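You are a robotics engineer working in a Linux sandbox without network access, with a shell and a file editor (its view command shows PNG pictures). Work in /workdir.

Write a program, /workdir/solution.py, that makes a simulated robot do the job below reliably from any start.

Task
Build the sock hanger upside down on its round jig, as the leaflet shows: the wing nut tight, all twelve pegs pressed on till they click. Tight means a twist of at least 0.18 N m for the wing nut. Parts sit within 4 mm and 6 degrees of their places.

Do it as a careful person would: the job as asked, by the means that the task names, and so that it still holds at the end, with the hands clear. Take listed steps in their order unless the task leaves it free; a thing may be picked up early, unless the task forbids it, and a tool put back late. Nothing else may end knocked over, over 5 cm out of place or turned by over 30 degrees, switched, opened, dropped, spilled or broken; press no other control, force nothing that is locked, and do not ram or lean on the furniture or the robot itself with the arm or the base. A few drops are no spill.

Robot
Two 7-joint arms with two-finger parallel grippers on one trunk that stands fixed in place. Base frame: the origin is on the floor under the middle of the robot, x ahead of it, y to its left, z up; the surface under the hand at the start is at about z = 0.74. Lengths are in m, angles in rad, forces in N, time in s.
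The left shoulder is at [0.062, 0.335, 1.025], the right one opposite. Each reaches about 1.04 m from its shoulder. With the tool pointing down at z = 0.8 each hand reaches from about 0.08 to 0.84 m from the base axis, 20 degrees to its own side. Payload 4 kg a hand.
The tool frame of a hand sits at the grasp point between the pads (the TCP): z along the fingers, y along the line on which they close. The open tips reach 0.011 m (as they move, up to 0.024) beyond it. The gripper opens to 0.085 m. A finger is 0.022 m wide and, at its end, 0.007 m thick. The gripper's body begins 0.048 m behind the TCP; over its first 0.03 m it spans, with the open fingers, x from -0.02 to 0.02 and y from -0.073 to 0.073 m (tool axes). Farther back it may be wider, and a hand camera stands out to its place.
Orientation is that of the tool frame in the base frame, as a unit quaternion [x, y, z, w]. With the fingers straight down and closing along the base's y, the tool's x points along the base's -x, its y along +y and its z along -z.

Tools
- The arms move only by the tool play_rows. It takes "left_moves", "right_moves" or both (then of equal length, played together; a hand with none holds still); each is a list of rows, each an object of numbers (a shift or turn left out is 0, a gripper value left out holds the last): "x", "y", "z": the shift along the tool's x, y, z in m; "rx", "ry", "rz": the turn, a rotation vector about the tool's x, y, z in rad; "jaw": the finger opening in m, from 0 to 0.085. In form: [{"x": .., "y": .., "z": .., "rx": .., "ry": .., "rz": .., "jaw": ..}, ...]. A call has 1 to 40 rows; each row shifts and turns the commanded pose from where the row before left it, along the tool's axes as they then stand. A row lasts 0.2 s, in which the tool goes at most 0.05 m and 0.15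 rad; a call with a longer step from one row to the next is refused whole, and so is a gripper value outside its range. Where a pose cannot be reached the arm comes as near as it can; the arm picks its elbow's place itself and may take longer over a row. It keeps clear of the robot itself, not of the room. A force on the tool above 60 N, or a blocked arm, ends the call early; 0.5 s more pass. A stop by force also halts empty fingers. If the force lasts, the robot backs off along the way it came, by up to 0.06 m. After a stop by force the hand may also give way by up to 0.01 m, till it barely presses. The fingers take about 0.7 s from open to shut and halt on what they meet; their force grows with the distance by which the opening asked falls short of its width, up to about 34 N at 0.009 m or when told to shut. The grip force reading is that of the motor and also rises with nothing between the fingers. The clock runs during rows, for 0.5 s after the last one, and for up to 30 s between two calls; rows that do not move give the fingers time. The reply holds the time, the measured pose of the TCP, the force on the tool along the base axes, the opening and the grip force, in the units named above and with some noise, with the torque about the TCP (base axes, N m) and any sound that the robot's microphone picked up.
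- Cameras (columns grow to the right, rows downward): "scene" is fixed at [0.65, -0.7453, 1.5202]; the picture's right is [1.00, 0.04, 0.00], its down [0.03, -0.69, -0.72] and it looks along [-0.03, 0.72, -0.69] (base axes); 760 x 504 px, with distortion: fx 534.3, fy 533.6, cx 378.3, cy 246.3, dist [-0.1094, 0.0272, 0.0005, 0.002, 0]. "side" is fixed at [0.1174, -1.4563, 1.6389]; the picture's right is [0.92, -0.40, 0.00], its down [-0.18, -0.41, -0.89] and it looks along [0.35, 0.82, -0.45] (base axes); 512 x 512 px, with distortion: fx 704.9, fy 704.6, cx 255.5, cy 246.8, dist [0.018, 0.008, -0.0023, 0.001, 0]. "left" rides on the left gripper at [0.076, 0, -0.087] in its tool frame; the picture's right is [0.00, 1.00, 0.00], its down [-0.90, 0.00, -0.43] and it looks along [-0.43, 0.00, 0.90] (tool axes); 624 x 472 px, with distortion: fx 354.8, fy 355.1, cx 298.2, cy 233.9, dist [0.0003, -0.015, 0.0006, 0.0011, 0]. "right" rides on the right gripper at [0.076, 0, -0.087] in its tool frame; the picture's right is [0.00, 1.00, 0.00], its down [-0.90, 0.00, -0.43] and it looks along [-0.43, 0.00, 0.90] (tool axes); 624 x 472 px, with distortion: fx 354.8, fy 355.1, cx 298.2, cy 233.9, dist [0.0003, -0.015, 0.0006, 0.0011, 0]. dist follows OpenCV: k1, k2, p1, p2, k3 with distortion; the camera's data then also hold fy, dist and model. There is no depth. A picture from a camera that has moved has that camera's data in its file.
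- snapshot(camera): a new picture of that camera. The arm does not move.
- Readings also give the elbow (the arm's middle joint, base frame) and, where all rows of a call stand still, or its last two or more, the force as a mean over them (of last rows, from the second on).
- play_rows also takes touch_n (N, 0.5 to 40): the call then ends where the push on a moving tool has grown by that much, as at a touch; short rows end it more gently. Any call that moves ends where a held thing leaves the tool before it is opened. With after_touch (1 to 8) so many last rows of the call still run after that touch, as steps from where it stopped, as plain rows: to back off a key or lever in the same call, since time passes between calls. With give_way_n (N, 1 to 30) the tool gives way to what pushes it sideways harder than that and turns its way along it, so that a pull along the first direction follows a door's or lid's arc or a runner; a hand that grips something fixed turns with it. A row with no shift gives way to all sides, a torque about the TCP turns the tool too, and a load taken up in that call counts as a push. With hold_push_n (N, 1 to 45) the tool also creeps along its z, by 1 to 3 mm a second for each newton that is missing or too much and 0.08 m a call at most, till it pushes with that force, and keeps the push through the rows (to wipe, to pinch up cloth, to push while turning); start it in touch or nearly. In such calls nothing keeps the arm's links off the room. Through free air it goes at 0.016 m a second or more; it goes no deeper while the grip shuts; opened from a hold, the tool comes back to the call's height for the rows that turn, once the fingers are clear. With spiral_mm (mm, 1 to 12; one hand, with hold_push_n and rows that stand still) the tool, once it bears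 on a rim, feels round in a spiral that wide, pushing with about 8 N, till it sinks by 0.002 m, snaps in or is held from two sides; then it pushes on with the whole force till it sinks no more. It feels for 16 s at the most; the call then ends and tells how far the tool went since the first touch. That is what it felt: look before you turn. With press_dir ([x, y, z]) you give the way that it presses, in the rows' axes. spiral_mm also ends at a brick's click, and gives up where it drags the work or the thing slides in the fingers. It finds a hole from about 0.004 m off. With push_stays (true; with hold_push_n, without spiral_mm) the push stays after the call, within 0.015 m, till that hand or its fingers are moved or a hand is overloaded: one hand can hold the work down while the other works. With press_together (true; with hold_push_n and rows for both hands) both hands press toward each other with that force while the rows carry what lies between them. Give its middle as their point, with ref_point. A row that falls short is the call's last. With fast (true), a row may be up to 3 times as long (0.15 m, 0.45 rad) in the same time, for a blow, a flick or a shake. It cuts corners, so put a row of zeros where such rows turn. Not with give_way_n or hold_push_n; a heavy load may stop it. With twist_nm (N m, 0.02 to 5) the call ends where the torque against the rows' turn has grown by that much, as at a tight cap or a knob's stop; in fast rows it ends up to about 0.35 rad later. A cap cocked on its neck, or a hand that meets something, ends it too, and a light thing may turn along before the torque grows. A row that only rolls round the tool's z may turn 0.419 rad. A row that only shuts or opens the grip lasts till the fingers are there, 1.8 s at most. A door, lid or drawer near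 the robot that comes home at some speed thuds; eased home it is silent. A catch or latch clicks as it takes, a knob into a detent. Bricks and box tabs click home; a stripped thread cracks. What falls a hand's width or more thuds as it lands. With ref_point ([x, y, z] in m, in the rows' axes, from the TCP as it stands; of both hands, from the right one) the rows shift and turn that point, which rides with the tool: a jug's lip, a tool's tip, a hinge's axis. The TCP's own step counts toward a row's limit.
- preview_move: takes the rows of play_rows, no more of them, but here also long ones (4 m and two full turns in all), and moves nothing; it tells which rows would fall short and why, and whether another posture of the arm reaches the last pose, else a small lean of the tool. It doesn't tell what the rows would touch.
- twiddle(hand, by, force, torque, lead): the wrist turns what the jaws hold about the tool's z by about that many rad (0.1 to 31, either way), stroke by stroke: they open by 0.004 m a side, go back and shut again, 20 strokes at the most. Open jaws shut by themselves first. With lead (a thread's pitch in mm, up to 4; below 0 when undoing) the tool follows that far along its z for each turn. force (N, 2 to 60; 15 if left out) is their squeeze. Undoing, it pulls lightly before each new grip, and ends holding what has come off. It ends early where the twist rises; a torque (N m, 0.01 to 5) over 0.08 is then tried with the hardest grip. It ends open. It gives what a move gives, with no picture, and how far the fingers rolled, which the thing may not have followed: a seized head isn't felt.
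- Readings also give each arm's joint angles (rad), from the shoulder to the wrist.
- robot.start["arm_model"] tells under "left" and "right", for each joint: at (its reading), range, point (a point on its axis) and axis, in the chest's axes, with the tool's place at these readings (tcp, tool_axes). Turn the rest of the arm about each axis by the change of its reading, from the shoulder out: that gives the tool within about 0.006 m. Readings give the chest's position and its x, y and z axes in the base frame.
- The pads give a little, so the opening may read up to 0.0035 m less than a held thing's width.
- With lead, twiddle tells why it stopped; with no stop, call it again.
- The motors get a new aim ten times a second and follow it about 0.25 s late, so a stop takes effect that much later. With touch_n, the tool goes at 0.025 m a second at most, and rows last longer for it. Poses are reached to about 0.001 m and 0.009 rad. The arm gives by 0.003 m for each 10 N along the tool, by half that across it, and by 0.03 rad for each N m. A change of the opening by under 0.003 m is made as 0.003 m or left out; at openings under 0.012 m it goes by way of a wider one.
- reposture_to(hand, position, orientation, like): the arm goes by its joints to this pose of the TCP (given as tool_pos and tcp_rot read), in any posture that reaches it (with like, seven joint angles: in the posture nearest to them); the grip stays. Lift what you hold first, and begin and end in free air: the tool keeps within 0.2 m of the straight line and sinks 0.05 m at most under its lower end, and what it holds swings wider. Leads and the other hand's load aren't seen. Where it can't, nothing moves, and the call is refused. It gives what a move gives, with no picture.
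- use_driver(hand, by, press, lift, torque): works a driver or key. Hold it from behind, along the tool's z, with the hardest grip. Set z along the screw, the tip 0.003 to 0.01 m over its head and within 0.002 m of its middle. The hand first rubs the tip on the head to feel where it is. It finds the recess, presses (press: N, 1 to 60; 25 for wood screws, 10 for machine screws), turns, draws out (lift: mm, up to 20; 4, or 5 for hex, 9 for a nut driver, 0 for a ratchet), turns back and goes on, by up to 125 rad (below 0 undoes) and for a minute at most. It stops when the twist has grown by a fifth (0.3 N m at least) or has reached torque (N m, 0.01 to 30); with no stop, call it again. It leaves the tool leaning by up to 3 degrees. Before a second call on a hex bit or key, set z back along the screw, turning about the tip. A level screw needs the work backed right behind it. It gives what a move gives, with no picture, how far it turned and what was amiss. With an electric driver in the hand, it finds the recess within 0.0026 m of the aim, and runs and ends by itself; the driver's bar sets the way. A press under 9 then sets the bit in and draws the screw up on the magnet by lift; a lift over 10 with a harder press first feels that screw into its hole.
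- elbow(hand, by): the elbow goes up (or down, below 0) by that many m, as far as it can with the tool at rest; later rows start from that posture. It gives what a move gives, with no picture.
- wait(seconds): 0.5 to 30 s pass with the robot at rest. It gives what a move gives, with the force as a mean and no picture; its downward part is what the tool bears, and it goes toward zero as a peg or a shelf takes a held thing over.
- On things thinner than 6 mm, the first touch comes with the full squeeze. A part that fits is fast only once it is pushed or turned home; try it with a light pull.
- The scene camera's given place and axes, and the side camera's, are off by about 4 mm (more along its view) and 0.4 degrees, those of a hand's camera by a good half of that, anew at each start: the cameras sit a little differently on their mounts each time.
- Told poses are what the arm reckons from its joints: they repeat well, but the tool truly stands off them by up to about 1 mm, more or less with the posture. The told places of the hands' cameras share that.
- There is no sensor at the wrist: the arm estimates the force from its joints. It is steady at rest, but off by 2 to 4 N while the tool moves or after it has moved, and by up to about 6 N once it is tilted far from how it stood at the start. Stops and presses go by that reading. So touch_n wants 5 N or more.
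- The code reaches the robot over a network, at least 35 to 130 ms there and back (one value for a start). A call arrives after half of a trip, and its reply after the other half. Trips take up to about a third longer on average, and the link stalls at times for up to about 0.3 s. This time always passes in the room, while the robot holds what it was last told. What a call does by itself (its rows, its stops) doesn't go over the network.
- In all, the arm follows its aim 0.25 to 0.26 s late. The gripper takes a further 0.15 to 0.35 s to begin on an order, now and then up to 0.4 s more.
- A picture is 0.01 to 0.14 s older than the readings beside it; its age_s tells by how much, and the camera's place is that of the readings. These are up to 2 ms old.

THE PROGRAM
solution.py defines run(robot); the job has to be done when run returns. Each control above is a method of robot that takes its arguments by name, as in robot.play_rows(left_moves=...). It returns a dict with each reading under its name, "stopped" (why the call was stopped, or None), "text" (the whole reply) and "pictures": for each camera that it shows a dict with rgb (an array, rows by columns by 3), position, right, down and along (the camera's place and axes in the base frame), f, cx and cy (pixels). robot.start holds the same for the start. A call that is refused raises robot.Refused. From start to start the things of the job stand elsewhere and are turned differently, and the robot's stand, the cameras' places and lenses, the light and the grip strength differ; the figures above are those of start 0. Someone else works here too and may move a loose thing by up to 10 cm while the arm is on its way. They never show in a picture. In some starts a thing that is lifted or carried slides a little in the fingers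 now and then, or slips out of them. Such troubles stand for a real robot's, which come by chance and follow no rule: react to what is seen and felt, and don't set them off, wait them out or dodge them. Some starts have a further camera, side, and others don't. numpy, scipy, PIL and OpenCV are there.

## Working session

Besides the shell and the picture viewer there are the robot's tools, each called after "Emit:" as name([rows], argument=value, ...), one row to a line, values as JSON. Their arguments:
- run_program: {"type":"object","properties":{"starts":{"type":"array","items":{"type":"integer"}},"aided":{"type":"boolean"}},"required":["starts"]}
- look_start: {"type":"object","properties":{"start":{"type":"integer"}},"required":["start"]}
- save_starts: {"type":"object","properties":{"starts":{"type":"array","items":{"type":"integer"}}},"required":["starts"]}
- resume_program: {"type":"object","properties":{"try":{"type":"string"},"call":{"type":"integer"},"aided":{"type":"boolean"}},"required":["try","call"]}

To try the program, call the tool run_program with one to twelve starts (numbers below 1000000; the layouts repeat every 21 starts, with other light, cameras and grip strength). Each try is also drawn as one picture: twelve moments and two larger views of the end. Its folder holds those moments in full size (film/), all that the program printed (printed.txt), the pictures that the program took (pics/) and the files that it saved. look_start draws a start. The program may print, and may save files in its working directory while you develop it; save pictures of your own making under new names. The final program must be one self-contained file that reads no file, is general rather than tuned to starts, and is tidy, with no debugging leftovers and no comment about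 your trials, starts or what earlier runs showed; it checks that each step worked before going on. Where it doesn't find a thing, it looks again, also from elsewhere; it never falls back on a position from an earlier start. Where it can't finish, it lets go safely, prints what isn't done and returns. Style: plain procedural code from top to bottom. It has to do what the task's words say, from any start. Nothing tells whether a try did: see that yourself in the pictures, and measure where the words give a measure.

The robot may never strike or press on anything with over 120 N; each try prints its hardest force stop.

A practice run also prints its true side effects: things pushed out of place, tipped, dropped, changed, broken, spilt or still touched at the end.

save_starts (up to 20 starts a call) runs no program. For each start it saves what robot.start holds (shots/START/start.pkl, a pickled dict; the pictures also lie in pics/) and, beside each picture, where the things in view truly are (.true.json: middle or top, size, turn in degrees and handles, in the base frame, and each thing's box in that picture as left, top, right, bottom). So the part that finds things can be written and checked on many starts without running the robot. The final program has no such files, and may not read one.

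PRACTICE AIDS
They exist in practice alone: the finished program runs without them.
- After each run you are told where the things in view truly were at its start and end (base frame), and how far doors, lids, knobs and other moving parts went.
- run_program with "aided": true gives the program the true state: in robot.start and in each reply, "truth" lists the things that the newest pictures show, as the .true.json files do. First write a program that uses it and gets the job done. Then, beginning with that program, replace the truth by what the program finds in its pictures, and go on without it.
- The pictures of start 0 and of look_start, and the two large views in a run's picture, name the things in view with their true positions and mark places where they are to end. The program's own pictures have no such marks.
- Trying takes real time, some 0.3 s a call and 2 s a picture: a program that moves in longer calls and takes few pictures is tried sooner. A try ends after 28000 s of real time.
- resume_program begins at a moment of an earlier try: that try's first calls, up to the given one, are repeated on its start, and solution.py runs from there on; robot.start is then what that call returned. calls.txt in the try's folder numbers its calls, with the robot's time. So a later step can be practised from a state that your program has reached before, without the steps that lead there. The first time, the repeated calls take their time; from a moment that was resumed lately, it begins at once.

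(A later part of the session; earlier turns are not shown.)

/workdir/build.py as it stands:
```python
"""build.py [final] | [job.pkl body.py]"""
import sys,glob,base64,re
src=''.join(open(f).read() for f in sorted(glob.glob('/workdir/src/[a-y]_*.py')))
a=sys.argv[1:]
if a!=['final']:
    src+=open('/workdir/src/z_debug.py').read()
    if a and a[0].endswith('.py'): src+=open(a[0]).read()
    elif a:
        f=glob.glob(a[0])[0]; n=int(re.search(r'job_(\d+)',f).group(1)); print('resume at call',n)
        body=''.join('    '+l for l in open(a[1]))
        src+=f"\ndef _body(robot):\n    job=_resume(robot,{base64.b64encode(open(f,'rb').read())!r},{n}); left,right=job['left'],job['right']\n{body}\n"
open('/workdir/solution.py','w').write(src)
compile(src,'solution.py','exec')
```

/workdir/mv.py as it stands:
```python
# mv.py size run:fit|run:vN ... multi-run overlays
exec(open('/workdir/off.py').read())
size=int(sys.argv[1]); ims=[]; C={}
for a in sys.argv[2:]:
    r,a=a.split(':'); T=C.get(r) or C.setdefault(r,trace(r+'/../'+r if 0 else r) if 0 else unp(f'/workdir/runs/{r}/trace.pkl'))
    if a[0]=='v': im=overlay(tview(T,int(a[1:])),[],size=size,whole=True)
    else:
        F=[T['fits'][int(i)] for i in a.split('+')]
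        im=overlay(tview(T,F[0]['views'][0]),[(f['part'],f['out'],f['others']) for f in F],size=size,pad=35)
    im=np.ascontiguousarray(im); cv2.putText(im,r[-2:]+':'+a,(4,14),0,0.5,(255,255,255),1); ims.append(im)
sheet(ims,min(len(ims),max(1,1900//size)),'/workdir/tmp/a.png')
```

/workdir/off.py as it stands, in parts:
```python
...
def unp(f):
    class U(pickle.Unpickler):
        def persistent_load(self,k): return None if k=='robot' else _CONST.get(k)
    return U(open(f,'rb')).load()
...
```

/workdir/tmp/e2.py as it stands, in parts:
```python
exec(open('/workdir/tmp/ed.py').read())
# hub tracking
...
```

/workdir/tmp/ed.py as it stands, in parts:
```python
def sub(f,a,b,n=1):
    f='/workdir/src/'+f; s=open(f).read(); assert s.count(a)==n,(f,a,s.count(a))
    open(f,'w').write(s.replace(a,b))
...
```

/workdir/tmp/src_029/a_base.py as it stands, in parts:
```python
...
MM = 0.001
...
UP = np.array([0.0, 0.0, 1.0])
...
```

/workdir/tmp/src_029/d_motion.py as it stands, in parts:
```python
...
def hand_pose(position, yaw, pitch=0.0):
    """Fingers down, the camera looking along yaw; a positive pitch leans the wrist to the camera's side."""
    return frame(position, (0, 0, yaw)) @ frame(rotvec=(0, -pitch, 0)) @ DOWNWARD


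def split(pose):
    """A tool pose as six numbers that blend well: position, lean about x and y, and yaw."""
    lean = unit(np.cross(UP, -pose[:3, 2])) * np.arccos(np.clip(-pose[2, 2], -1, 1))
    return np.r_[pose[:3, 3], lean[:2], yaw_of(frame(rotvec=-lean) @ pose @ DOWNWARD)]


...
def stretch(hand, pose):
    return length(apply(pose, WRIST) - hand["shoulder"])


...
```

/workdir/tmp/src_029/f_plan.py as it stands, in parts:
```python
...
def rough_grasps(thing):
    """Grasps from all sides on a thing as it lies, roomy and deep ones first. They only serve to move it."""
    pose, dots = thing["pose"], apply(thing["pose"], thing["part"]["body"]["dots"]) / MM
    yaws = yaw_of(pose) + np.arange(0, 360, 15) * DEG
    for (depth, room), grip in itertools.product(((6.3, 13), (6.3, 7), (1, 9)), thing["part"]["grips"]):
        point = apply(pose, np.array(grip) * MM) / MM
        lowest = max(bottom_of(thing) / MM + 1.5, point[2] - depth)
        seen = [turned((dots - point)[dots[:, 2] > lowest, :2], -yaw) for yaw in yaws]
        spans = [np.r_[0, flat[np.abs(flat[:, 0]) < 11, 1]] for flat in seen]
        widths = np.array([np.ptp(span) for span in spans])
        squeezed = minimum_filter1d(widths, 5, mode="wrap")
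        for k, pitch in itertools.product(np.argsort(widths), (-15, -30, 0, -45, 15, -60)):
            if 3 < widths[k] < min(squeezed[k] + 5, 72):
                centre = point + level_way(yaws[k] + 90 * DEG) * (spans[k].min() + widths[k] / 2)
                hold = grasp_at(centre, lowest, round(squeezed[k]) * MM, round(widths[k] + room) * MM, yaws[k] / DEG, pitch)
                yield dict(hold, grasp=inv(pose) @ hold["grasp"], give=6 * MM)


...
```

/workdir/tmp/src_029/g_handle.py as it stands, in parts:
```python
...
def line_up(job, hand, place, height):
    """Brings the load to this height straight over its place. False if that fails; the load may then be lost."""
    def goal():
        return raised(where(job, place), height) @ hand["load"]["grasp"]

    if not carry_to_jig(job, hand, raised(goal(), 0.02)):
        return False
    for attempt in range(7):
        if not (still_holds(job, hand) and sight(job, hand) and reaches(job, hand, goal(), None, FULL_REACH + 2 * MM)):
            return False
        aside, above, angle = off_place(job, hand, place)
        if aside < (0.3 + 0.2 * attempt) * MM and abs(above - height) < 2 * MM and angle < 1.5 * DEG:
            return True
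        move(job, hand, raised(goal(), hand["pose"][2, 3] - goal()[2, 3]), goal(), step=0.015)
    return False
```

```bash
cd /workdir; cat off.py; cat > tmp/t41.py <<'E'
exec(open('/workdir/off.py').read())
import glob
for f in sorted(glob.glob('/workdir/runs/02[79]_start*/')):
    job=unp(sorted(glob.glob(f+'job_*_fill.pkl'))[1]); h=job['right']
    out=[stretch(h,hand_pose(job['hub'][:3,3]+z*UP,0)) for z in (0.045,0.064,0.068,0.086)]
    print(f.split('/')[-2],h['shoulder']/MM,job['hub'][:3,3]/MM,np.array(out)/MM)
E
python tmp/t41.py; python mv.py 600 029_start47:66 029_start47:73 029_start47:76
```

```text
import sys,glob,pickle,time,json
import numpy as np
np.set_printoptions(precision=2,suppress=True,linewidth=170)
for f in sorted(glob.glob('/workdir/src/[a-y]_*.py')): exec(compile(open(f).read(),f,'exec'))
from tools_view import shots,sheet,load
def overlay(view,items,s=2,pad=20,size=None,whole=False):
    L=[visible_edges(view,p,pose,[(view['fingers'],view['tool'],False)]*(p is not PADS)+list(o))['where'] for p,pose,o in items]
    raw=view['raw']; P=np.concatenate(L+[np.zeros((0,2))])
    if whole or not len(P): x0,y0,x1,y1=0,0,raw.shape[1],raw.shape[0]
    else: x0,y0=np.maximum(P.min(0)-pad,0).astype(int); x1,y1=np.minimum(P.max(0)+pad,raw.shape[1::-1]).astype(int)
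    if size: s=size/max(x1-x0,y1-y0)
    im=cv2.resize(raw[y0:y1,x0:x1],None,fx=s,fy=s,interpolation=cv2.INTER_CUBIC)
    for pts,col in zip(L,[(0,255,0),(255,0,255),(0,255,255),(255,255,0)]*20):
        for p in pts: cv2.circle(im,tuple(np.round(((p-[x0,y0]+0.5)*s-0.5)*16).astype(int)),13,col,-1,cv2.LINE_AA,4)
    return im
def mkv(c,err=np.eye(4)):
    v=make_view(c,{'mount error':err,'opening':c['w']}); v['raw']=c['rgb']; return v
def p6(T): return np.r_[T[:3,3]/MM,Rotation.from_matrix(T[:3,:3]).as_euler('ZYX')/DEG]
_CONST={k:v for k,v in list(globals().items()) if isinstance(v,dict) and k.isupper()}
_CONST.update({k+'.body':v['body'] for k,v in list(_CONST.items()) if 'body' in v})
def unp(f):
    class U(pickle.Unpickler):
        def persistent_load(self,k): return None if k=='robot' else _CONST.get(k)
    return U(open(f,'rb')).load()
def trace(run): return unp(glob.glob(f'/workdir/runs/{run}*/trace.pkl')[0])
def tview(T,i):
    c,err,w,_=T['views'][i]; v=make_view(c,{'mount error':err,'opening':w}); v['raw']=c['rgb']; return v
027_start1 [  60.1 -330.  1024.8] [684.9   -0.17 823.46] [722.92 727.19 728.14 732.71]
027_start15 [  60.1 -330.2 1024.8] [684.31   0.41 822.82] [722.64 726.88 727.84 732.39]
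027_start21 [  59.9 -330.1 1024.8] [685.49   0.26 823.06] [723.77 728.02 728.97 733.52]
027_start35 [  60.  -330.  1024.7] [685.29  -0.58 823.49] [723.19 727.45 728.41 732.97]
027_start36 [  60.  -330.  1024.7] [684.94  -0.03 823.6 ] [723.16 727.43 728.39 732.96]
027_start37 [  60.1 -330.  1024.7] [686.15   0.62 822.47] [724.18 728.41 729.36 733.9 ]
027_start38 [  59.9 -329.9 1024.9] [685.81   1.58 823.18] [724.56 728.8  729.75 734.3 ]
027_start39 [  59.9 -329.9 1025. ] [685.91   0.55 822.72] [724.06 728.29 729.24 733.77]
027_start40 [  60.  -330.  1024.7] [685.08   0.53 822.98] [723.41 727.66 728.62 733.17]
027_start42 [  60.  -329.8 1024.7] [685.51  -0.18 823.07] [723.38 727.63 728.59 733.14]
027_start43 [  59.9 -330.1 1024.9] [685.11   0.07 822.91] [723.3  727.54 728.5  733.04]
027_start8 [  59.9 -330.1 1024.8] [685.14   1.01 823.1 ] [723.81 728.06 729.02 733.57]
029_start15 [  60.1 -330.2 1024.8] [683.72   0.49 822.54] [722.11 726.35 727.3  731.85]
029_start21 [  59.9 -330.1 1024.8] [685.29  -0.17 822.86] [723.36 727.6  728.55 733.1 ]
029_start35 [  60.  -330.  1024.7] [685.04   0.35 824.08] [723.53 727.8  728.76 733.34]
029_start38 [  59.9 -329.9 1024.9] [685.75   0.45 824.04] [724.17 728.44 729.4  733.96]
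029_start39 [  59.9 -329.9 1025. ] [685.6    1.12 823.86] [724.28 728.54 729.5  734.06]
029_start44 [  60.  -329.8 1024.7] [686.34  -0.31 822.73] [723.97 728.21 729.16 733.7 ]
029_start45 [  59.9 -330.1 1024.7] [684.57  -0.36 823.56] [722.81 727.08 728.04 732.61]
029_start46 [  60.  -329.9 1024.9] [685.14  -0.16 822.69] [722.99 727.23 728.19 732.73]
029_start47 [  60.  -330.  1024.9] [686.37   0.58 823.43] [724.6  728.85 729.8  734.35]
029_start48 [  60.  -330.1 1024.9] [683.99   1.71 823.65] [723.15 727.41 728.37 732.93]
029_start49 [  60.1 -330.2 1024.8] [685.34  -0.6  823.  ] [723.1  727.35 728.3  732.85]
029_start8 [  59.9 -330.1 1024.8] [684.83   0.17 822.82] [723.1  727.35 728.3  732.85]
```

View /workdir/tmp/a.png

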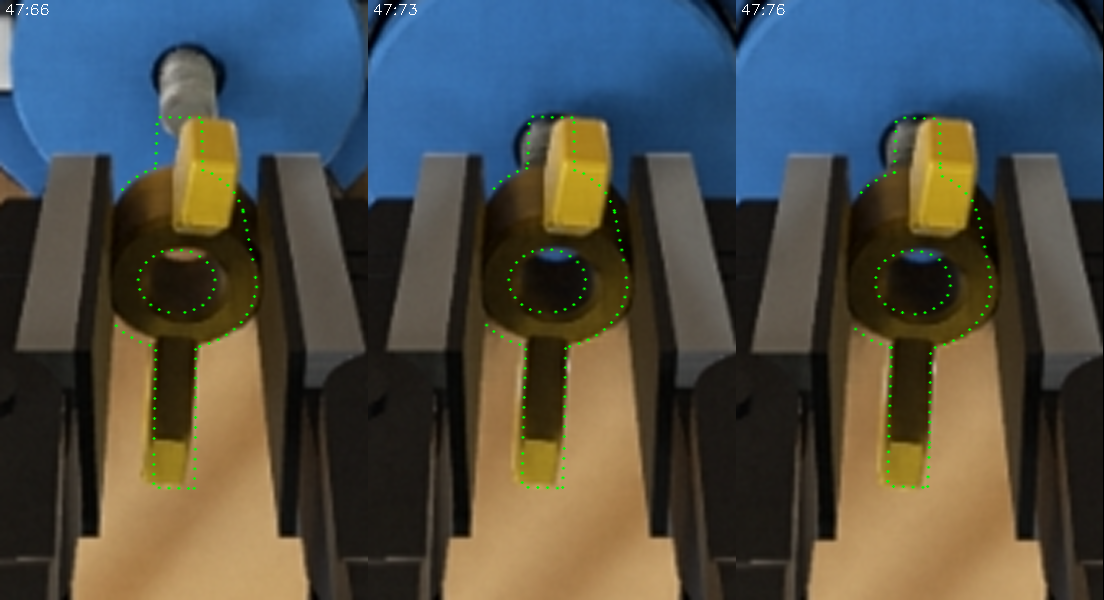

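```bash
cd /workdir; cat > tmp/e3.py <<'E'
exec(open('/workdir/tmp/ed.py').read())
sub('src/f_plan.py','((6.3, 13), (6.3, 7), (1, 9))','((6.3, 13), (6.3, 7), (3.5, 9))')
sub('src/g_handle.py','FULL_REACH + 2 * MM','FULL_REACH + 8 * MM')
E
cat tmp/ed.py; python tmp/e3.py; grep -n "3.5, 9\|FULL_REACH + 8" src/*; python build.py tmp/drop.py
```

```text
def sub(f,a,b,n=1):
    f='/workdir/src/'+f; s=open(f).read(); assert s.count(a)==n,(f,a,s.count(a))
    open(f,'w').write(s.replace(a,b))
def repl(f,start,end,new):
    f='/workdir/src/'+f; s=open(f).read(); i=s.index(start); j=s.index(end,i+1) if end else len(s)
    open(f,'w').write(s[:i]+new+s[j:])Traceback (most recent call last):
  File "/workdir/tmp/e3.py", line 2, in <module>
    sub('src/f_plan.py','((6.3, 13), (6.3, 7), (1, 9))','((6.3, 13), (6.3, 7), (3.5, 9))')
    ~~~^^^^^^^^^^^^^^^^^^^^^^^^^^^^^^^^^^^^^^^^^^^^^^^^^^^^^^^^^^^^^^^^^^^^^^^^^^^^^^^^^^^
  File "<string>", line 2, in sub
FileNotFoundError: [Errno 2] No such file or directory: '/workdir/src/src/f_plan.py'
```

```bash
cd /workdir; sed -i "s#'src/#'#" tmp/e3.py; python tmp/e3.py; grep -n "3.5, 9\|FULL_REACH + 8" src/*.py; python build.py tmp/drop.py; tail -22 solution.py | head -5
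```

```text
src/f_plan.py:33:    for (depth, room), grip in itertools.product(((6.3, 13), (6.3, 7), (3.5, 9)), thing["part"]["grips"]):
src/g_handle.py:182:        if not (still_holds(job, hand) and sight(job, hand) and reaches(job, hand, goal(), None, FULL_REACH + 8 * MM)):
    try: (_body if '_body' in globals() else _run)(_Proxy(robot))
    except Exception: log(traceback.format_exc()); print(traceback.format_exc().splitlines()[-1][:100])
    finally: _finish()

_RATES = {'arm': 0.15, 'cover': 0.3, 'wing nut': 0.5, 'peg': 0.25}; _MOST = {'arm': 1, 'cover': 1, 'wing nut': 1, 'peg': 3}
```

Emit:
run_program(starts=[50,51,52,53,54,55,56,57,58,59,60,61])

```text
start 50: the program ran to its end; ended at 2373 s after 640 calls; force stops 0; side effects: none; picture: runs/030_start50/film.png
truly, at the start (base frame, m): hanger arm middle [0.535, 0.233, 0.75], turned 93.0 degrees; hanger arm middle [0.581, 0.279, 0.75], turned 89.0 degrees; hanger arm middle [0.638, 0.25, 0.75], turned 90.0 degrees; hanger arm middle [0.684, 0.248, 0.75], turned 99.0 degrees; hanger arm middle [0.856, 0.159, 0.75], turned 109.0 degrees; hanger arm middle [0.758, 0.259, 0.75], turned 89.0 degrees; hub cover middle [0.819, -0.248, 0.744], turned -72.0 degrees; hanger peg middle [0.555, -0.218, 0.784], turned -90.0 degrees; hanger peg middle [0.555, -0.266, 0.784], turned -90.0 degrees; hanger peg middle [0.555, -0.314, 0.784], turned -90.0 degrees; hanger peg middle [0.555, -0.362, 0.784], turned -90.0 degrees; hanger peg middle [0.61, -0.218, 0.784], turned -90.0 degrees; hanger peg middle [0.61, -0.266, 0.784], turned -90.0 degrees; hanger peg middle [0.61, -0.314, 0.784], turned -90.0 degrees; hanger peg middle [0.61, -0.362, 0.784], turned -90.0 degrees; hanger peg middle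 [0.665, -0.218, 0.784], turned -90.0 degrees
truly, at the end (base frame, m): hanger arm middle [0.615, -0.041, 0.832], turned -150.0 degrees; hanger arm middle [0.686, -0.082, 0.832], turned -90.0 degrees; hanger arm middle [0.757, 0.041, 0.832], turned 30.0 degrees; hanger arm middle [0.756, -0.041, 0.832], turned -30.0 degrees; hanger arm middle [0.686, 0.082, 0.832], turned 90.0 degrees; hanger arm middle [0.615, 0.041, 0.832], turned 150.0 degrees; hub cover middle [0.685, 0.0, 0.838], turned -15.0 degrees; hanger peg middle [0.555, -0.218, 0.784], turned -90.0 degrees; hanger peg middle [0.555, -0.266, 0.784], turned -90.0 degrees; hanger peg middle [0.555, -0.314, 0.784], turned -90.0 degrees; hanger peg middle [0.555, -0.362, 0.784], turned -90.0 degrees; hanger peg middle [0.61, -0.218, 0.784], turned -90.0 degrees; hanger peg middle [0.61, -0.266, 0.784], turned -90.0 degrees; hanger peg middle [0.61, -0.314, 0.784], turned -90.0 degrees; hanger peg middle [0.61, -0.362, 0.784], turned -90.0 degrees; hanger peg middle [0.665, -0.219, 0.784], turned -96.0 degrees
DROP arm 76; loss 77; loss 144; loss 182; DROP wing nut 263; loss 264; loss 368; loss 461; loss 547; Stopped, because no further wing nut was found where it can be picked up. Not fitted: 1 x wing nut, 12 x peg.

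start 51: the program ran to its end; ended at 2338 s after 1000 calls; force stops 0; side effects: none; picture: runs/030_start51/film.png
truly, at the start (base frame, m): hanger arm middle [0.524, 0.225, 0.75], turned 82.0 degrees; hanger arm middle [0.581, 0.253, 0.75], turned 100.0 degrees; hanger arm middle [0.631, 0.256, 0.75], turned 84.0 degrees; hanger arm middle [0.685, 0.302, 0.75], turned 95.0 degrees; hanger arm middle [0.833, 0.213, 0.75], turned 88.0 degrees; hanger arm middle [0.914, 0.219, 0.75], turned 109.0 degrees; hub cover middle [0.746, -0.212, 0.744], turned -94.0 degrees; hanger peg middle [0.555, -0.218, 0.784], turned -90.0 degrees; hanger peg middle [0.555, -0.266, 0.784], turned -90.0 degrees; hanger peg middle [0.555, -0.314, 0.784], turned -90.0 degrees; hanger peg middle [0.555, -0.362, 0.784], turned -90.0 degrees; hanger peg middle [0.61, -0.218, 0.784], turned -90.0 degrees; hanger peg middle [0.61, -0.266, 0.784], turned -90.0 degrees; hanger peg middle [0.61, -0.314, 0.784], turned -90.0 degrees; hanger peg middle [0.61, -0.362, 0.784], turned -90.0 degrees; hanger peg middle [0.665, -0.218, 0.784], turned -90.0 degrees
truly, at the end (base frame, m): hanger arm middle [0.615, 0.04, 0.833], turned 149.0 degrees; hanger arm middle [0.613, -0.043, 0.833], turned -150.0 degrees; hanger arm middle [0.686, 0.079, 0.833], turned 89.0 degrees; hanger arm middle [0.755, -0.044, 0.833], turned -31.0 degrees; hanger arm middle [0.757, 0.037, 0.833], turned 28.0 degrees; hanger arm middle [0.683, -0.084, 0.833], turned -91.0 degrees; hub cover middle [0.685, -0.003, 0.838], turned 4.0 degrees; hanger peg middle [0.566, -0.069, 0.868], turned -151.0 degrees; hanger peg middle [0.613, 0.041, 0.868], turned 148.0 degrees; hanger peg middle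 [0.801, -0.072, 0.868], turned 149.0 degrees; hanger peg middle [0.569, 0.068, 0.868], turned -31.0 degrees; hanger peg middle [0.758, 0.038, 0.868], turned -152.0 degrees; hanger peg middle [0.683, -0.086, 0.868], turned 89.0 degrees; hanger peg middle [0.804, 0.063, 0.868], turned -150.0 degrees; hanger peg middle [0.682, -0.138, 0.868], turned 89.0 degrees; hanger peg middle [0.686, 0.081, 0.868], turned 88.0 degrees
loss 66; DROP cover 191; loss 192; loss 231; DROP wing nut 251; loss 252; loss 276; loss 290; loss 310; loss 328; loss 352; loss 370; DROP peg 562; loss 563; DROP peg 612; loss 613; loss 649; loss 661; loss 675; DROP peg 851; loss 852; loss 958;

start 52: the program ran to its end; ended at 2047 s after 1003 calls; force stops 0; side effects: none; picture: runs/030_start52/film.png
truly, at the start (base frame, m): hanger arm middle [0.512, 0.281, 0.75], turned 97.0 degrees; hanger arm middle [0.584, 0.262, 0.75], turned 81.0 degrees; hanger arm middle [0.637, 0.308, 0.75], turned 94.0 degrees; hanger arm middle [0.685, 0.314, 0.75], turned 87.0 degrees; hanger arm middle [0.811, 0.203, 0.75], turned 88.0 degrees; hanger arm middle [0.752, 0.328, 0.75], turned 92.0 degrees; hub cover middle [0.846, -0.107, 0.744], turned -73.0 degrees; hanger peg middle [0.555, -0.218, 0.784], turned -90.0 degrees; hanger peg middle [0.555, -0.266, 0.784], turned -90.0 degrees; hanger peg middle [0.555, -0.314, 0.784], turned -90.0 degrees; hanger peg middle [0.555, -0.362, 0.784], turned -90.0 degrees; hanger peg middle [0.61, -0.218, 0.784], turned -90.0 degrees; hanger peg middle [0.61, -0.266, 0.784], turned -90.0 degrees; hanger peg middle [0.61, -0.314, 0.784], turned -90.0 degrees; hanger peg middle [0.61, -0.362, 0.784], turned -90.0 degrees; hanger peg middle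 [0.665, -0.218, 0.784], turned -90.0 degrees
truly, at the end (base frame, m): hanger arm middle [0.682, 0.083, 0.833], turned 91.0 degrees; hanger arm middle [0.756, -0.038, 0.833], turned -29.0 degrees; hanger arm middle [0.755, 0.045, 0.833], turned 31.0 degrees; hanger arm middle [0.685, -0.079, 0.833], turned -90.0 degrees; hanger arm middle [0.614, 0.042, 0.833], turned 150.0 degrees; hanger arm middle [0.614, -0.039, 0.833], turned -150.0 degrees; hub cover middle [0.684, 0.002, 0.838], turned -47.0 degrees; hanger peg middle [0.682, 0.085, 0.868], turned -88.0 degrees; hanger peg middle [0.612, -0.04, 0.869], turned -150.0 degrees; hanger peg middle [0.567, 0.069, 0.868], turned -29.0 degrees; hanger peg middle [0.686, -0.133, 0.868], turned 91.0 degrees; hanger peg middle [0.757, -0.039, 0.868], turned 151.0 degrees; hanger peg middle [0.612, 0.043, 0.868], turned 151.0 degrees; hanger peg middle [0.803, -0.064, 0.868], turned 150.0 degrees; hanger peg middle [0.567, -0.067, 0.868], turned 31.0 degrees; hanger peg middle [0.756, 0.045, 0.868], turned 31.0 degrees
loss 137; loss 180; loss 210; DROP cover 225; loss 226; loss 268; DROP peg 779; loss 780; loss 828; loss 881; DROP peg 930; loss 931; loss 957;

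start 53: the program ran to its end; ended at 2225 s after 944 calls; force stops 0; side effects: none; picture: runs/030_start53/film.png
truly, at the start (base frame, m): hanger arm middle [0.524, 0.251, 0.75], turned 83.0 degrees; hanger arm middle [0.579, 0.256, 0.75], turned 96.0 degrees; hanger arm middle [0.636, 0.216, 0.75], turned 85.0 degrees; hanger arm middle [0.684, 0.273, 0.75], turned 92.0 degrees; hanger arm middle [0.726, 0.254, 0.75], turned 82.0 degrees; hanger arm middle [0.836, 0.307, 0.75], turned 55.0 degrees; hub cover middle [0.783, -0.205, 0.744], turned -118.0 degrees; hanger peg middle [0.555, -0.218, 0.784], turned -90.0 degrees; hanger peg middle [0.555, -0.266, 0.784], turned -90.0 degrees; hanger peg middle [0.555, -0.314, 0.784], turned -90.0 degrees; hanger peg middle [0.555, -0.362, 0.784], turned -90.0 degrees; hanger peg middle [0.61, -0.218, 0.784], turned -90.0 degrees; hanger peg middle [0.61, -0.266, 0.784], turned -90.0 degrees; hanger peg middle [0.61, -0.314, 0.784], turned -90.0 degrees; hanger peg middle [0.61, -0.362, 0.784], turned -90.0 degrees; hanger peg middle [0.665, -0.218, 0.784], turned -90.0 degrees
truly, at the end (base frame, m): hanger arm middle [0.754, -0.044, 0.833], turned -33.0 degrees; hanger arm middle [0.617, 0.046, 0.833], turned 146.0 degrees; hanger arm middle [0.69, 0.082, 0.833], turned 86.0 degrees; hanger arm middle [0.759, 0.037, 0.833], turned 26.0 degrees; hanger arm middle [0.612, -0.036, 0.833], turned -153.0 degrees; hanger arm middle [0.68, -0.081, 0.833], turned -94.0 degrees; hub cover middle [0.686, 0.001, 0.838], turned -62.0 degrees; hanger peg middle [0.745, -0.316, 0.746], turned -104.0 degrees; hanger peg middle [0.616, 0.047, 0.868], turned 146.0 degrees; hanger peg middle [0.745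, -0.395, 0.746], turned -55.0 degrees; hanger peg middle [0.799, -0.074, 0.868], turned -34.0 degrees; hanger peg middle [0.69, 0.084, 0.868], turned -94.0 degrees; hanger peg middle [0.755, -0.045, 0.868], turned -34.0 degrees; hanger peg middle [0.61, -0.037, 0.868], turned -153.0 degrees; hanger peg middle [0.694, 0.136, 0.868], turned -93.0 degrees; hanger peg middle [0.761, 0.038, 0.868], turned 26.0 degrees
loss 73; DROP arm 90; loss 91; loss 206; loss 265; DROP peg 550; loss 551; DROP peg 578; loss 579; DROP peg 677; loss 678; loss 711; loss 806; loss 856; loss 876; loss 900; loss 933; Stopped, because the hanger is no longer seen in its jig. Not fitted: 3 x peg.

start 54: the program ran to its end; ended at 2821 s after 1121 calls; force stops 0; side effects: none; picture: runs/030_start54/film.png
truly, at the start (base frame, m): hanger arm middle [0.522, 0.28, 0.75], turned 91.0 degrees; hanger arm middle [0.57, 0.232, 0.75], turned 79.0 degrees; hanger arm middle [0.627, 0.244, 0.75], turned 88.0 degrees; hanger arm middle [0.674, 0.235, 0.75], turned 79.0 degrees; hanger arm middle [0.831, 0.178, 0.75], turned 74.0 degrees; hanger arm middle [0.75, 0.278, 0.75], turned 64.0 degrees; hub cover middle [0.873, -0.162, 0.744], turned -80.0 degrees; hanger peg middle [0.555, -0.218, 0.784], turned -90.0 degrees; hanger peg middle [0.555, -0.266, 0.784], turned -90.0 degrees; hanger peg middle [0.555, -0.314, 0.784], turned -90.0 degrees; hanger peg middle [0.555, -0.362, 0.784], turned -90.0 degrees; hanger peg middle [0.61, -0.218, 0.784], turned -90.0 degrees; hanger peg middle [0.61, -0.266, 0.784], turned -90.0 degrees; hanger peg middle [0.61, -0.314, 0.784], turned -90.0 degrees; hanger peg middle [0.61, -0.362, 0.784], turned -90.0 degrees; hanger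 peg middle [0.665, -0.218, 0.784], turned -90.0 degrees
truly, at the end (base frame, m): hanger arm middle [0.681, -0.082, 0.833], turned -93.0 degrees; hanger arm middle [0.754, -0.045, 0.833], turned -33.0 degrees; hanger arm middle [0.69, 0.081, 0.833], turned 87.0 degrees; hanger arm middle [0.612, -0.037, 0.833], turned -153.0 degrees; hanger arm middle [0.617, 0.045, 0.833], turned 146.0 degrees; hanger arm middle [0.759, 0.036, 0.833], turned 26.0 degrees; hub cover middle [0.685, -0.001, 0.838], turned -23.0 degrees; hanger peg middle [0.755, -0.047, 0.868], turned 147.0 degrees; hanger peg middle [0.563, -0.062, 0.868], turned -154.0 degrees; hanger peg middle [0.693, 0.135, 0.868], turned 87.0 degrees; hanger peg middle [0.678, -0.136, 0.868], turned -93.0 degrees; hanger peg middle [0.69, 0.083, 0.868], turned -93.0 degrees; hanger peg middle [0.681, -0.084, 0.868], turned -93.0 degrees; hanger peg middle [0.807, 0.06, 0.868], turned -153.0 degrees; hanger peg middle [0.572, 0.075, 0.868], turned -33.0 degrees; hanger peg middle [0.76, 0.037, 0.868], turned -154.0 degrees
DROP arm 36; loss 37; loss 127; loss 143; loss 163; loss 167; loss 173; loss 199; loss 218; loss 242; loss 273; loss 291; loss 301; loss 313; loss 333; loss 343; loss 355; loss 375; loss 385; loss 405; loss 423; DROP cover 458; loss 459; DROP wing nut 514; loss 515; loss 541; DROP peg 884; loss 885; loss 1064; loss 1082;

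start 55: the program ran to its end; ended at 2654 s after 1013 calls; force stops 0; side effects: none; picture: runs/030_start55/film.png
truly, at the start (base frame, m): hanger arm middle [0.511, 0.324, 0.75], turned 93.0 degrees; hanger arm middle [0.581, 0.201, 0.75], turned 79.0 degrees; hanger arm middle [0.637, 0.213, 0.75], turned 86.0 degrees; hanger arm middle [0.686, 0.241, 0.75], turned 96.0 degrees; hanger arm middle [0.732, 0.228, 0.75], turned 97.0 degrees; hanger arm middle [0.82, 0.202, 0.75], turned 76.0 degrees; hub cover middle [0.753, -0.165, 0.744], turned -89.0 degrees; hanger peg middle [0.555, -0.218, 0.784], turned -90.0 degrees; hanger peg middle [0.555, -0.266, 0.784], turned -90.0 degrees; hanger peg middle [0.555, -0.314, 0.784], turned -90.0 degrees; hanger peg middle [0.555, -0.362, 0.784], turned -90.0 degrees; hanger peg middle [0.61, -0.218, 0.784], turned -90.0 degrees; hanger peg middle [0.61, -0.266, 0.784], turned -90.0 degrees; hanger peg middle [0.61, -0.314, 0.784], turned -90.0 degrees; hanger peg middle [0.61, -0.362, 0.784], turned -90.0 degrees; hanger peg middle [0.665, -0.218, 0.784], turned -90.0 degrees
truly, at the end (base frame, m): hanger arm middle [0.754, -0.044, 0.833], turned -32.0 degrees; hanger arm middle [0.757, 0.037, 0.833], turned 27.0 degrees; hanger arm middle [0.688, 0.082, 0.833], turned 87.0 degrees; hanger arm middle [0.615, 0.044, 0.833], turned 148.0 degrees; hanger arm middle [0.611, -0.038, 0.833], turned -153.0 degrees; hanger arm middle [0.68, -0.082, 0.833], turned -93.0 degrees; hub cover middle [0.684, 0.0, 0.838], turned -158.0 degrees; hanger peg middle [0.755, -0.045, 0.868], turned 147.0 degrees; hanger peg middle [0.61, -0.039, 0.868], turned -152.0 degrees; hanger peg middle [0.569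, 0.072, 0.868], turned -31.0 degrees; hanger peg middle [0.69, 0.136, 0.868], turned 88.0 degrees; hanger peg middle [0.688, 0.084, 0.868], turned -92.0 degrees; hanger peg middle [0.68, -0.084, 0.868], turned -93.0 degrees; hanger peg middle [0.799, -0.073, 0.868], turned -33.0 degrees; hanger peg middle [0.67, -0.101, 0.746], turned 80.0 degrees; hanger peg middle [0.759, 0.038, 0.868], turned 27.0 degrees
DROP arm 55; loss 56; DROP wing nut 227; loss 228; DROP peg 541; loss 542; DROP peg 569; loss 570; DROP peg 597; loss 598; loss 691; loss 736; loss 756; loss 793; loss 848; loss 958; Stopped, because no further peg was found where it can be picked up. Not fitted: 1 x peg.

start 56: the program ran to its end; ended at 1869 s after 863 calls; force stops 0; side effects: none; picture: runs/030_start56/film.png
truly, at the start (base frame, m): hanger arm middle [0.542, 0.323, 0.75], turned 88.0 degrees; hanger arm middle [0.582, 0.169, 0.75], turned 101.0 degrees; hanger arm middle [0.609, 0.32, 0.75], turned 71.0 degrees; hanger arm middle [0.683, 0.252, 0.75], turned 96.0 degrees; hanger arm middle [0.862, 0.148, 0.75], turned 59.0 degrees; hanger arm middle [0.742, 0.255, 0.75], turned 107.0 degrees; hub cover middle [0.766, -0.198, 0.744], turned -98.0 degrees; hanger peg middle [0.555, -0.218, 0.784], turned -90.0 degrees; hanger peg middle [0.555, -0.266, 0.784], turned -90.0 degrees; hanger peg middle [0.555, -0.314, 0.784], turned -90.0 degrees; hanger peg middle [0.555, -0.362, 0.784], turned -90.0 degrees; hanger peg middle [0.61, -0.218, 0.784], turned -90.0 degrees; hanger peg middle [0.61, -0.266, 0.784], turned -90.0 degrees; hanger peg middle [0.61, -0.314, 0.784], turned -90.0 degrees; hanger peg middle [0.61, -0.362, 0.784], turned -90.0 degrees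; hanger peg middle [0.665, -0.218, 0.784], turned -90.0 degrees
truly, at the end (base frame, m): hanger arm middle [0.68, -0.083, 0.833], turned -94.0 degrees; hanger arm middle [0.69, 0.08, 0.833], turned 86.0 degrees; hanger arm middle [0.758, 0.035, 0.833], turned 27.0 degrees; hanger arm middle [0.753, -0.047, 0.833], turned -34.0 degrees; hanger arm middle [0.617, 0.043, 0.833], turned 147.0 degrees; hanger arm middle [0.612, -0.039, 0.833], turned -152.0 degrees; hub cover middle [0.685, -0.003, 0.838], turned -15.0 degrees; hanger peg middle [0.675, -0.137, 0.868], turned 86.0 degrees; hanger peg middle [0.679, -0.085, 0.868], turned -95.0 degrees; hanger peg middle [0.693, 0.134, 0.868], turned 87.0 degrees; hanger peg middle [0.564, -0.064, 0.868], turned -153.0 degrees; hanger peg middle [0.69, 0.082, 0.868], turned -93.0 degrees; hanger peg middle [0.754, -0.048, 0.868], turned -34.0 degrees; hanger peg middle [0.806, 0.06, 0.868], turned -152.0 degrees; hanger peg middle [0.572, 0.073, 0.868], turned 147.0 degrees; hanger peg middle [0.76, 0.036, 0.868], turned 27.0 degrees
loss 47; loss 102; DROP arm 134; loss 135; DROP wing nut 235; loss 236; loss 260; loss 278; DROP peg 528; loss 529; DROP peg 555; loss 556; DROP peg 750; loss 751; loss 775; loss 824;

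start 57: the program ran to its end; ended at 2159 s after 965 calls; force stops 0; side effects: none; picture: runs/030_start57/film.png
truly, at the start (base frame, m): hanger arm middle [0.514, 0.293, 0.75], turned 95.0 degrees; hanger arm middle [0.578, 0.218, 0.75], turned 79.0 degrees; hanger arm middle [0.627, 0.262, 0.75], turned 94.0 degrees; hanger arm middle [0.666, 0.241, 0.75], turned 88.0 degrees; hanger arm middle [0.731, 0.251, 0.75], turned 86.0 degrees; hanger arm middle [0.767, 0.257, 0.75], turned 91.0 degrees; hub cover middle [0.859, -0.24, 0.744], turned -87.0 degrees; hanger peg middle [0.555, -0.218, 0.784], turned -90.0 degrees; hanger peg middle [0.555, -0.266, 0.784], turned -90.0 degrees; hanger peg middle [0.555, -0.314, 0.784], turned -90.0 degrees; hanger peg middle [0.555, -0.362, 0.784], turned -90.0 degrees; hanger peg middle [0.61, -0.218, 0.784], turned -90.0 degrees; hanger peg middle [0.61, -0.266, 0.784], turned -90.0 degrees; hanger peg middle [0.61, -0.314, 0.784], turned -90.0 degrees; hanger peg middle [0.61, -0.362, 0.784], turned -90.0 degrees; hanger peg middle [0.665, -0.218, 0.784], turned -90.0 degrees
truly, at the end (base frame, m): hanger arm middle [0.755, -0.042, 0.833], turned -32.0 degrees; hanger arm middle [0.613, -0.038, 0.833], turned -152.0 degrees; hanger arm middle [0.757, 0.04, 0.833], turned 29.0 degrees; hanger arm middle [0.686, 0.082, 0.833], turned 90.0 degrees; hanger arm middle [0.615, 0.044, 0.833], turned 148.0 degrees; hanger arm middle [0.682, -0.081, 0.833], turned -92.0 degrees; hub cover middle [0.685, 0.0, 0.838], turned -60.0 degrees; hanger peg middle [0.569, 0.073, 0.868], turned 148.0 degrees; hanger peg middle [0.682, -0.083, 0.868], turned -92.0 degrees; hanger peg middle [0.804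, 0.066, 0.868], turned 29.0 degrees; hanger peg middle [0.68, -0.135, 0.868], turned -92.0 degrees; hanger peg middle [0.686, 0.084, 0.868], turned -91.0 degrees; hanger peg middle [0.614, 0.045, 0.868], turned -32.0 degrees; hanger peg middle [0.611, -0.038, 0.868], turned -152.0 degrees; hanger peg middle [0.686, 0.136, 0.868], turned 90.0 degrees; hanger peg middle [0.759, 0.041, 0.868], turned -152.0 degrees
DROP arm 117; loss 118; DROP wing nut 212; loss 213; loss 227; loss 247; loss 265; loss 283; DROP peg 555; loss 556; DROP peg 599; loss 600; DROP peg 667; loss 668; loss 814; loss 856; loss 869; loss 890; loss 900; loss 914;

start 58: the program ran to its end; ended at 1610 s after 797 calls; force stops 0; side effects: none; picture: runs/030_start58/film.png
truly, at the start (base frame, m): hanger arm middle [0.534, 0.286, 0.75], turned 82.0 degrees; hanger arm middle [0.58, 0.286, 0.75], turned 93.0 degrees; hanger arm middle [0.625, 0.243, 0.75], turned 81.0 degrees; hanger arm middle [0.681, 0.277, 0.75], turned 98.0 degrees; hanger arm middle [0.731, 0.205, 0.75], turned 85.0 degrees; hanger arm middle [0.861, 0.241, 0.75], turned 121.0 degrees; hub cover middle [0.822, -0.204, 0.744], turned -99.0 degrees; hanger peg middle [0.555, -0.218, 0.784], turned -90.0 degrees; hanger peg middle [0.555, -0.266, 0.784], turned -90.0 degrees; hanger peg middle [0.555, -0.314, 0.784], turned -90.0 degrees; hanger peg middle [0.555, -0.362, 0.784], turned -90.0 degrees; hanger peg middle [0.61, -0.218, 0.784], turned -90.0 degrees; hanger peg middle [0.61, -0.266, 0.784], turned -90.0 degrees; hanger peg middle [0.61, -0.314, 0.784], turned -90.0 degrees; hanger peg middle [0.61, -0.362, 0.784], turned -90.0 degrees; hanger peg middle [0.665, -0.218, 0.784], turned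 -90.0 degrees
truly, at the end (base frame, m): hanger arm middle [0.756, 0.042, 0.833], turned 29.0 degrees; hanger arm middle [0.755, -0.039, 0.833], turned -30.0 degrees; hanger arm middle [0.613, -0.038, 0.833], turned -151.0 degrees; hanger arm middle [0.615, 0.045, 0.833], turned 148.0 degrees; hanger arm middle [0.685, 0.083, 0.833], turned 90.0 degrees; hanger arm middle [0.683, -0.08, 0.833], turned -92.0 degrees; hub cover middle [0.684, 0.002, 0.838], turned -45.0 degrees; hanger peg middle [0.565, -0.064, 0.868], turned -151.0 degrees; hanger peg middle [0.682, -0.082, 0.868], turned 89.0 degrees; hanger peg middle [0.803, 0.068, 0.868], turned -151.0 degrees; hanger peg middle [0.681, -0.134, 0.868], turned 88.0 degrees; hanger peg middle [0.757, -0.04, 0.868], turned 151.0 degrees; hanger peg middle [0.685, 0.085, 0.868], turned 90.0 degrees; hanger peg middle [0.611, -0.039, 0.868], turned 29.0 degrees; hanger peg middle [0.685, 0.137, 0.868], turned 91.0 degrees; hanger peg middle [0.757, 0.043, 0.868], turned 29.0 degrees
DROP arm 145; loss 146; DROP peg 420; loss 421; DROP peg 462; loss 463; DROP peg 483; loss 484; loss 683; loss 695; loss 721;

start 59: the program ran to its end; ended at 1797 s after 854 calls; force stops 0; side effects: none; picture: runs/030_start59/film.png
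truly, at the start (base frame, m): hanger arm middle [0.534, 0.227, 0.75], turned 80.0 degrees; hanger arm middle [0.592, 0.249, 0.75], turned 94.0 degrees; hanger arm middle [0.637, 0.293, 0.75], turned 85.0 degrees; hanger arm middle [0.674, 0.249, 0.75], turned 91.0 degrees; hanger arm middle [0.715, 0.302, 0.75], turned 84.0 degrees; hanger arm middle [0.846, 0.299, 0.75], turned 69.0 degrees; hub cover middle [0.775, -0.2, 0.744], turned -103.0 degrees; hanger peg middle [0.555, -0.218, 0.784], turned -90.0 degrees; hanger peg middle [0.555, -0.266, 0.784], turned -90.0 degrees; hanger peg middle [0.555, -0.314, 0.784], turned -90.0 degrees; hanger peg middle [0.555, -0.362, 0.784], turned -90.0 degrees; hanger peg middle [0.61, -0.218, 0.784], turned -90.0 degrees; hanger peg middle [0.61, -0.266, 0.784], turned -90.0 degrees; hanger peg middle [0.61, -0.314, 0.784], turned -90.0 degrees; hanger peg middle [0.61, -0.362, 0.784], turned -90.0 degrees; hanger peg middle [0.665, -0.218, 0.784], turned -90.0 degrees
truly, at the end (base frame, m): hanger arm middle [0.753, -0.047, 0.833], turned -33.0 degrees; hanger arm middle [0.69, 0.08, 0.833], turned 86.0 degrees; hanger arm middle [0.758, 0.034, 0.833], turned 26.0 degrees; hanger arm middle [0.612, -0.038, 0.833], turned -153.0 degrees; hanger arm middle [0.679, -0.083, 0.833], turned -94.0 degrees; hanger arm middle [0.617, 0.044, 0.833], turned 146.0 degrees; hub cover middle [0.685, -0.001, 0.838], turned -55.0 degrees; hanger peg middle [0.69, 0.082, 0.868], turned -93.0 degrees; hanger peg middle [0.615, 0.045, 0.868], turned 146.0 degrees; hanger peg middle [0.807, 0.057, 0.868], turned 26.0 degrees; hanger peg middle [0.572, 0.075, 0.868], turned 147.0 degrees; hanger peg middle [0.76, 0.035, 0.868],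 turned -154.0 degrees; hanger peg middle [0.563, -0.063, 0.868], turned 27.0 degrees; hanger peg middle [0.61, -0.039, 0.868], turned -153.0 degrees; hanger peg middle [0.798, -0.076, 0.868], turned -34.0 degrees; hanger peg middle [0.675, -0.136, 0.868], turned 87.0 degrees
loss 133; DROP wing nut 192; loss 193; DROP peg 429; loss 430; loss 460; DROP peg 512; loss 513; DROP peg 562; loss 563; loss 731; loss 755; loss 792; loss 814;

start 60: the program ran to its end; ended at 1706 s after 840 calls; force stops 0; side effects: none; picture: runs/030_start60/film.png
truly, at the start (base frame, m): hanger arm middle [0.529, 0.298, 0.75], turned 84.0 degrees; hanger arm middle [0.584, 0.292, 0.75], turned 90.0 degrees; hanger arm middle [0.621, 0.295, 0.75], turned 94.0 degrees; hanger arm middle [0.675, 0.243, 0.75], turned 83.0 degrees; hanger arm middle [0.723, 0.246, 0.75], turned 91.0 degrees; hanger arm middle [0.768, 0.252, 0.75], turned 91.0 degrees; hub cover middle [0.801, -0.236, 0.744], turned -90.0 degrees; hanger peg middle [0.555, -0.218, 0.784], turned -90.0 degrees; hanger peg middle [0.555, -0.266, 0.784], turned -90.0 degrees; hanger peg middle [0.555, -0.314, 0.784], turned -90.0 degrees; hanger peg middle [0.555, -0.362, 0.784], turned -90.0 degrees; hanger peg middle [0.61, -0.218, 0.784], turned -90.0 degrees; hanger peg middle [0.61, -0.266, 0.784], turned -90.0 degrees; hanger peg middle [0.61, -0.314, 0.784], turned -90.0 degrees; hanger peg middle [0.61, -0.362, 0.784], turned -90.0 degrees; hanger peg middle [0.665, -0.218, 0.784], turned -90.0 degrees
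truly, at the end (base frame, m): hanger arm middle [0.689, 0.083, 0.833], turned 88.0 degrees; hanger arm middle [0.682, -0.081, 0.833], turned -92.0 degrees; hanger arm middle [0.758, 0.038, 0.833], turned 27.0 degrees; hanger arm middle [0.754, -0.042, 0.833], turned -32.0 degrees; hanger arm middle [0.616, 0.045, 0.833], turned 148.0 degrees; hanger arm middle [0.613, -0.037, 0.833], turned -152.0 degrees; hub cover middle [0.684, 0.0, 0.838], turned -64.0 degrees; hanger peg middle [0.756, -0.043, 0.868], turned 148.0 degrees; hanger peg middle [0.611, -0.038, 0.868], turned -151.0 degrees; hanger peg middle [0.8, -0.071, 0.868], turned -32.0 degrees; hanger peg middle [0.565, -0.063, 0.868], turned -152.0 degrees; hanger peg middle [0.689, 0.084, 0.868], turned -92.0 degrees; hanger peg middle [0.614, 0.046, 0.868], turned 149.0 degrees; hanger peg middle [0.691, 0.137, 0.868], turned -91.0 degrees; hanger peg middle [0.68, -0.135, 0.868], turned -92.0 degrees; hanger peg middle [0.76, 0.039, 0.868], turned 27.0 degrees
loss 49; DROP wing nut 190; loss 191; DROP peg 651; loss 652; DROP peg 698; loss 699; loss 729; loss 747; loss 798;

start 61: the program ran to its end; ended at 3063 s after 1169 calls; force stops 0; side effects: none; picture: runs/030_start61/film.png
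truly, at the start (base frame, m): hanger arm middle [0.528, 0.202, 0.75], turned 102.0 degrees; hanger arm middle [0.585, 0.319, 0.75], turned 92.0 degrees; hanger arm middle [0.64, 0.288, 0.75], turned 89.0 degrees; hanger arm middle [0.689, 0.24, 0.75], turned 90.0 degrees; hanger arm middle [0.832, 0.277, 0.75], turned 109.0 degrees; hanger arm middle [0.728, 0.305, 0.75], turned 82.0 degrees; hub cover middle [0.838, -0.097, 0.744], turned -70.0 degrees; hanger peg middle [0.555, -0.218, 0.784], turned -90.0 degrees; hanger peg middle [0.555, -0.266, 0.784], turned -90.0 degrees; hanger peg middle [0.555, -0.314, 0.784], turned -90.0 degrees; hanger peg middle [0.555, -0.362, 0.784], turned -90.0 degrees; hanger peg middle [0.61, -0.218, 0.784], turned -90.0 degrees; hanger peg middle [0.61, -0.266, 0.784], turned -90.0 degrees; hanger peg middle [0.61, -0.314, 0.784], turned -90.0 degrees; hanger peg middle [0.61, -0.362, 0.784], turned -90.0 degrees; hanger peg middle [0.665, -0.218, 0.784], turned -90.0 degrees
truly, at the end (base frame, m): hanger arm middle [0.681, -0.081, 0.833], turned -92.0 degrees; hanger arm middle [0.758, 0.038, 0.833], turned 27.0 degrees; hanger arm middle [0.753, -0.045, 0.833], turned -34.0 degrees; hanger arm middle [0.689, 0.082, 0.833], turned 87.0 degrees; hanger arm middle [0.612, -0.037, 0.833], turned -153.0 degrees; hanger arm middle [0.616, 0.046, 0.833], turned 147.0 degrees; hub cover middle [0.685, 0.0, 0.838], turned -106.0 degrees; hanger peg middle [0.564, -0.062, 0.868], turned 28.0 degrees; hanger peg middle [0.681, -0.083, 0.868], turned -92.0 degrees; hanger peg middle [0.692, 0.136, 0.868], turned 88.0 degrees; hanger peg middle [0.679, -0.135, 0.868], turned -92.0 degrees; hanger peg middle [0.689, 0.084, 0.868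], turned 87.0 degrees; hanger peg middle [0.614, 0.047, 0.868], turned 147.0 degrees; hanger peg middle [0.805, 0.063, 0.868], turned 28.0 degrees; hanger peg middle [0.571, 0.075, 0.868], turned -33.0 degrees; hanger peg middle [0.759, 0.039, 0.868], turned 28.0 degrees
loss 49; DROP arm 88; loss 89; loss 153; loss 173; loss 214; loss 238; loss 258; loss 268; loss 288; loss 298; loss 318; loss 336; loss 366; DROP peg 674; loss 675; loss 967; DROP peg 981; loss 982; loss 1100; DROP peg 1127; loss 1128;
```

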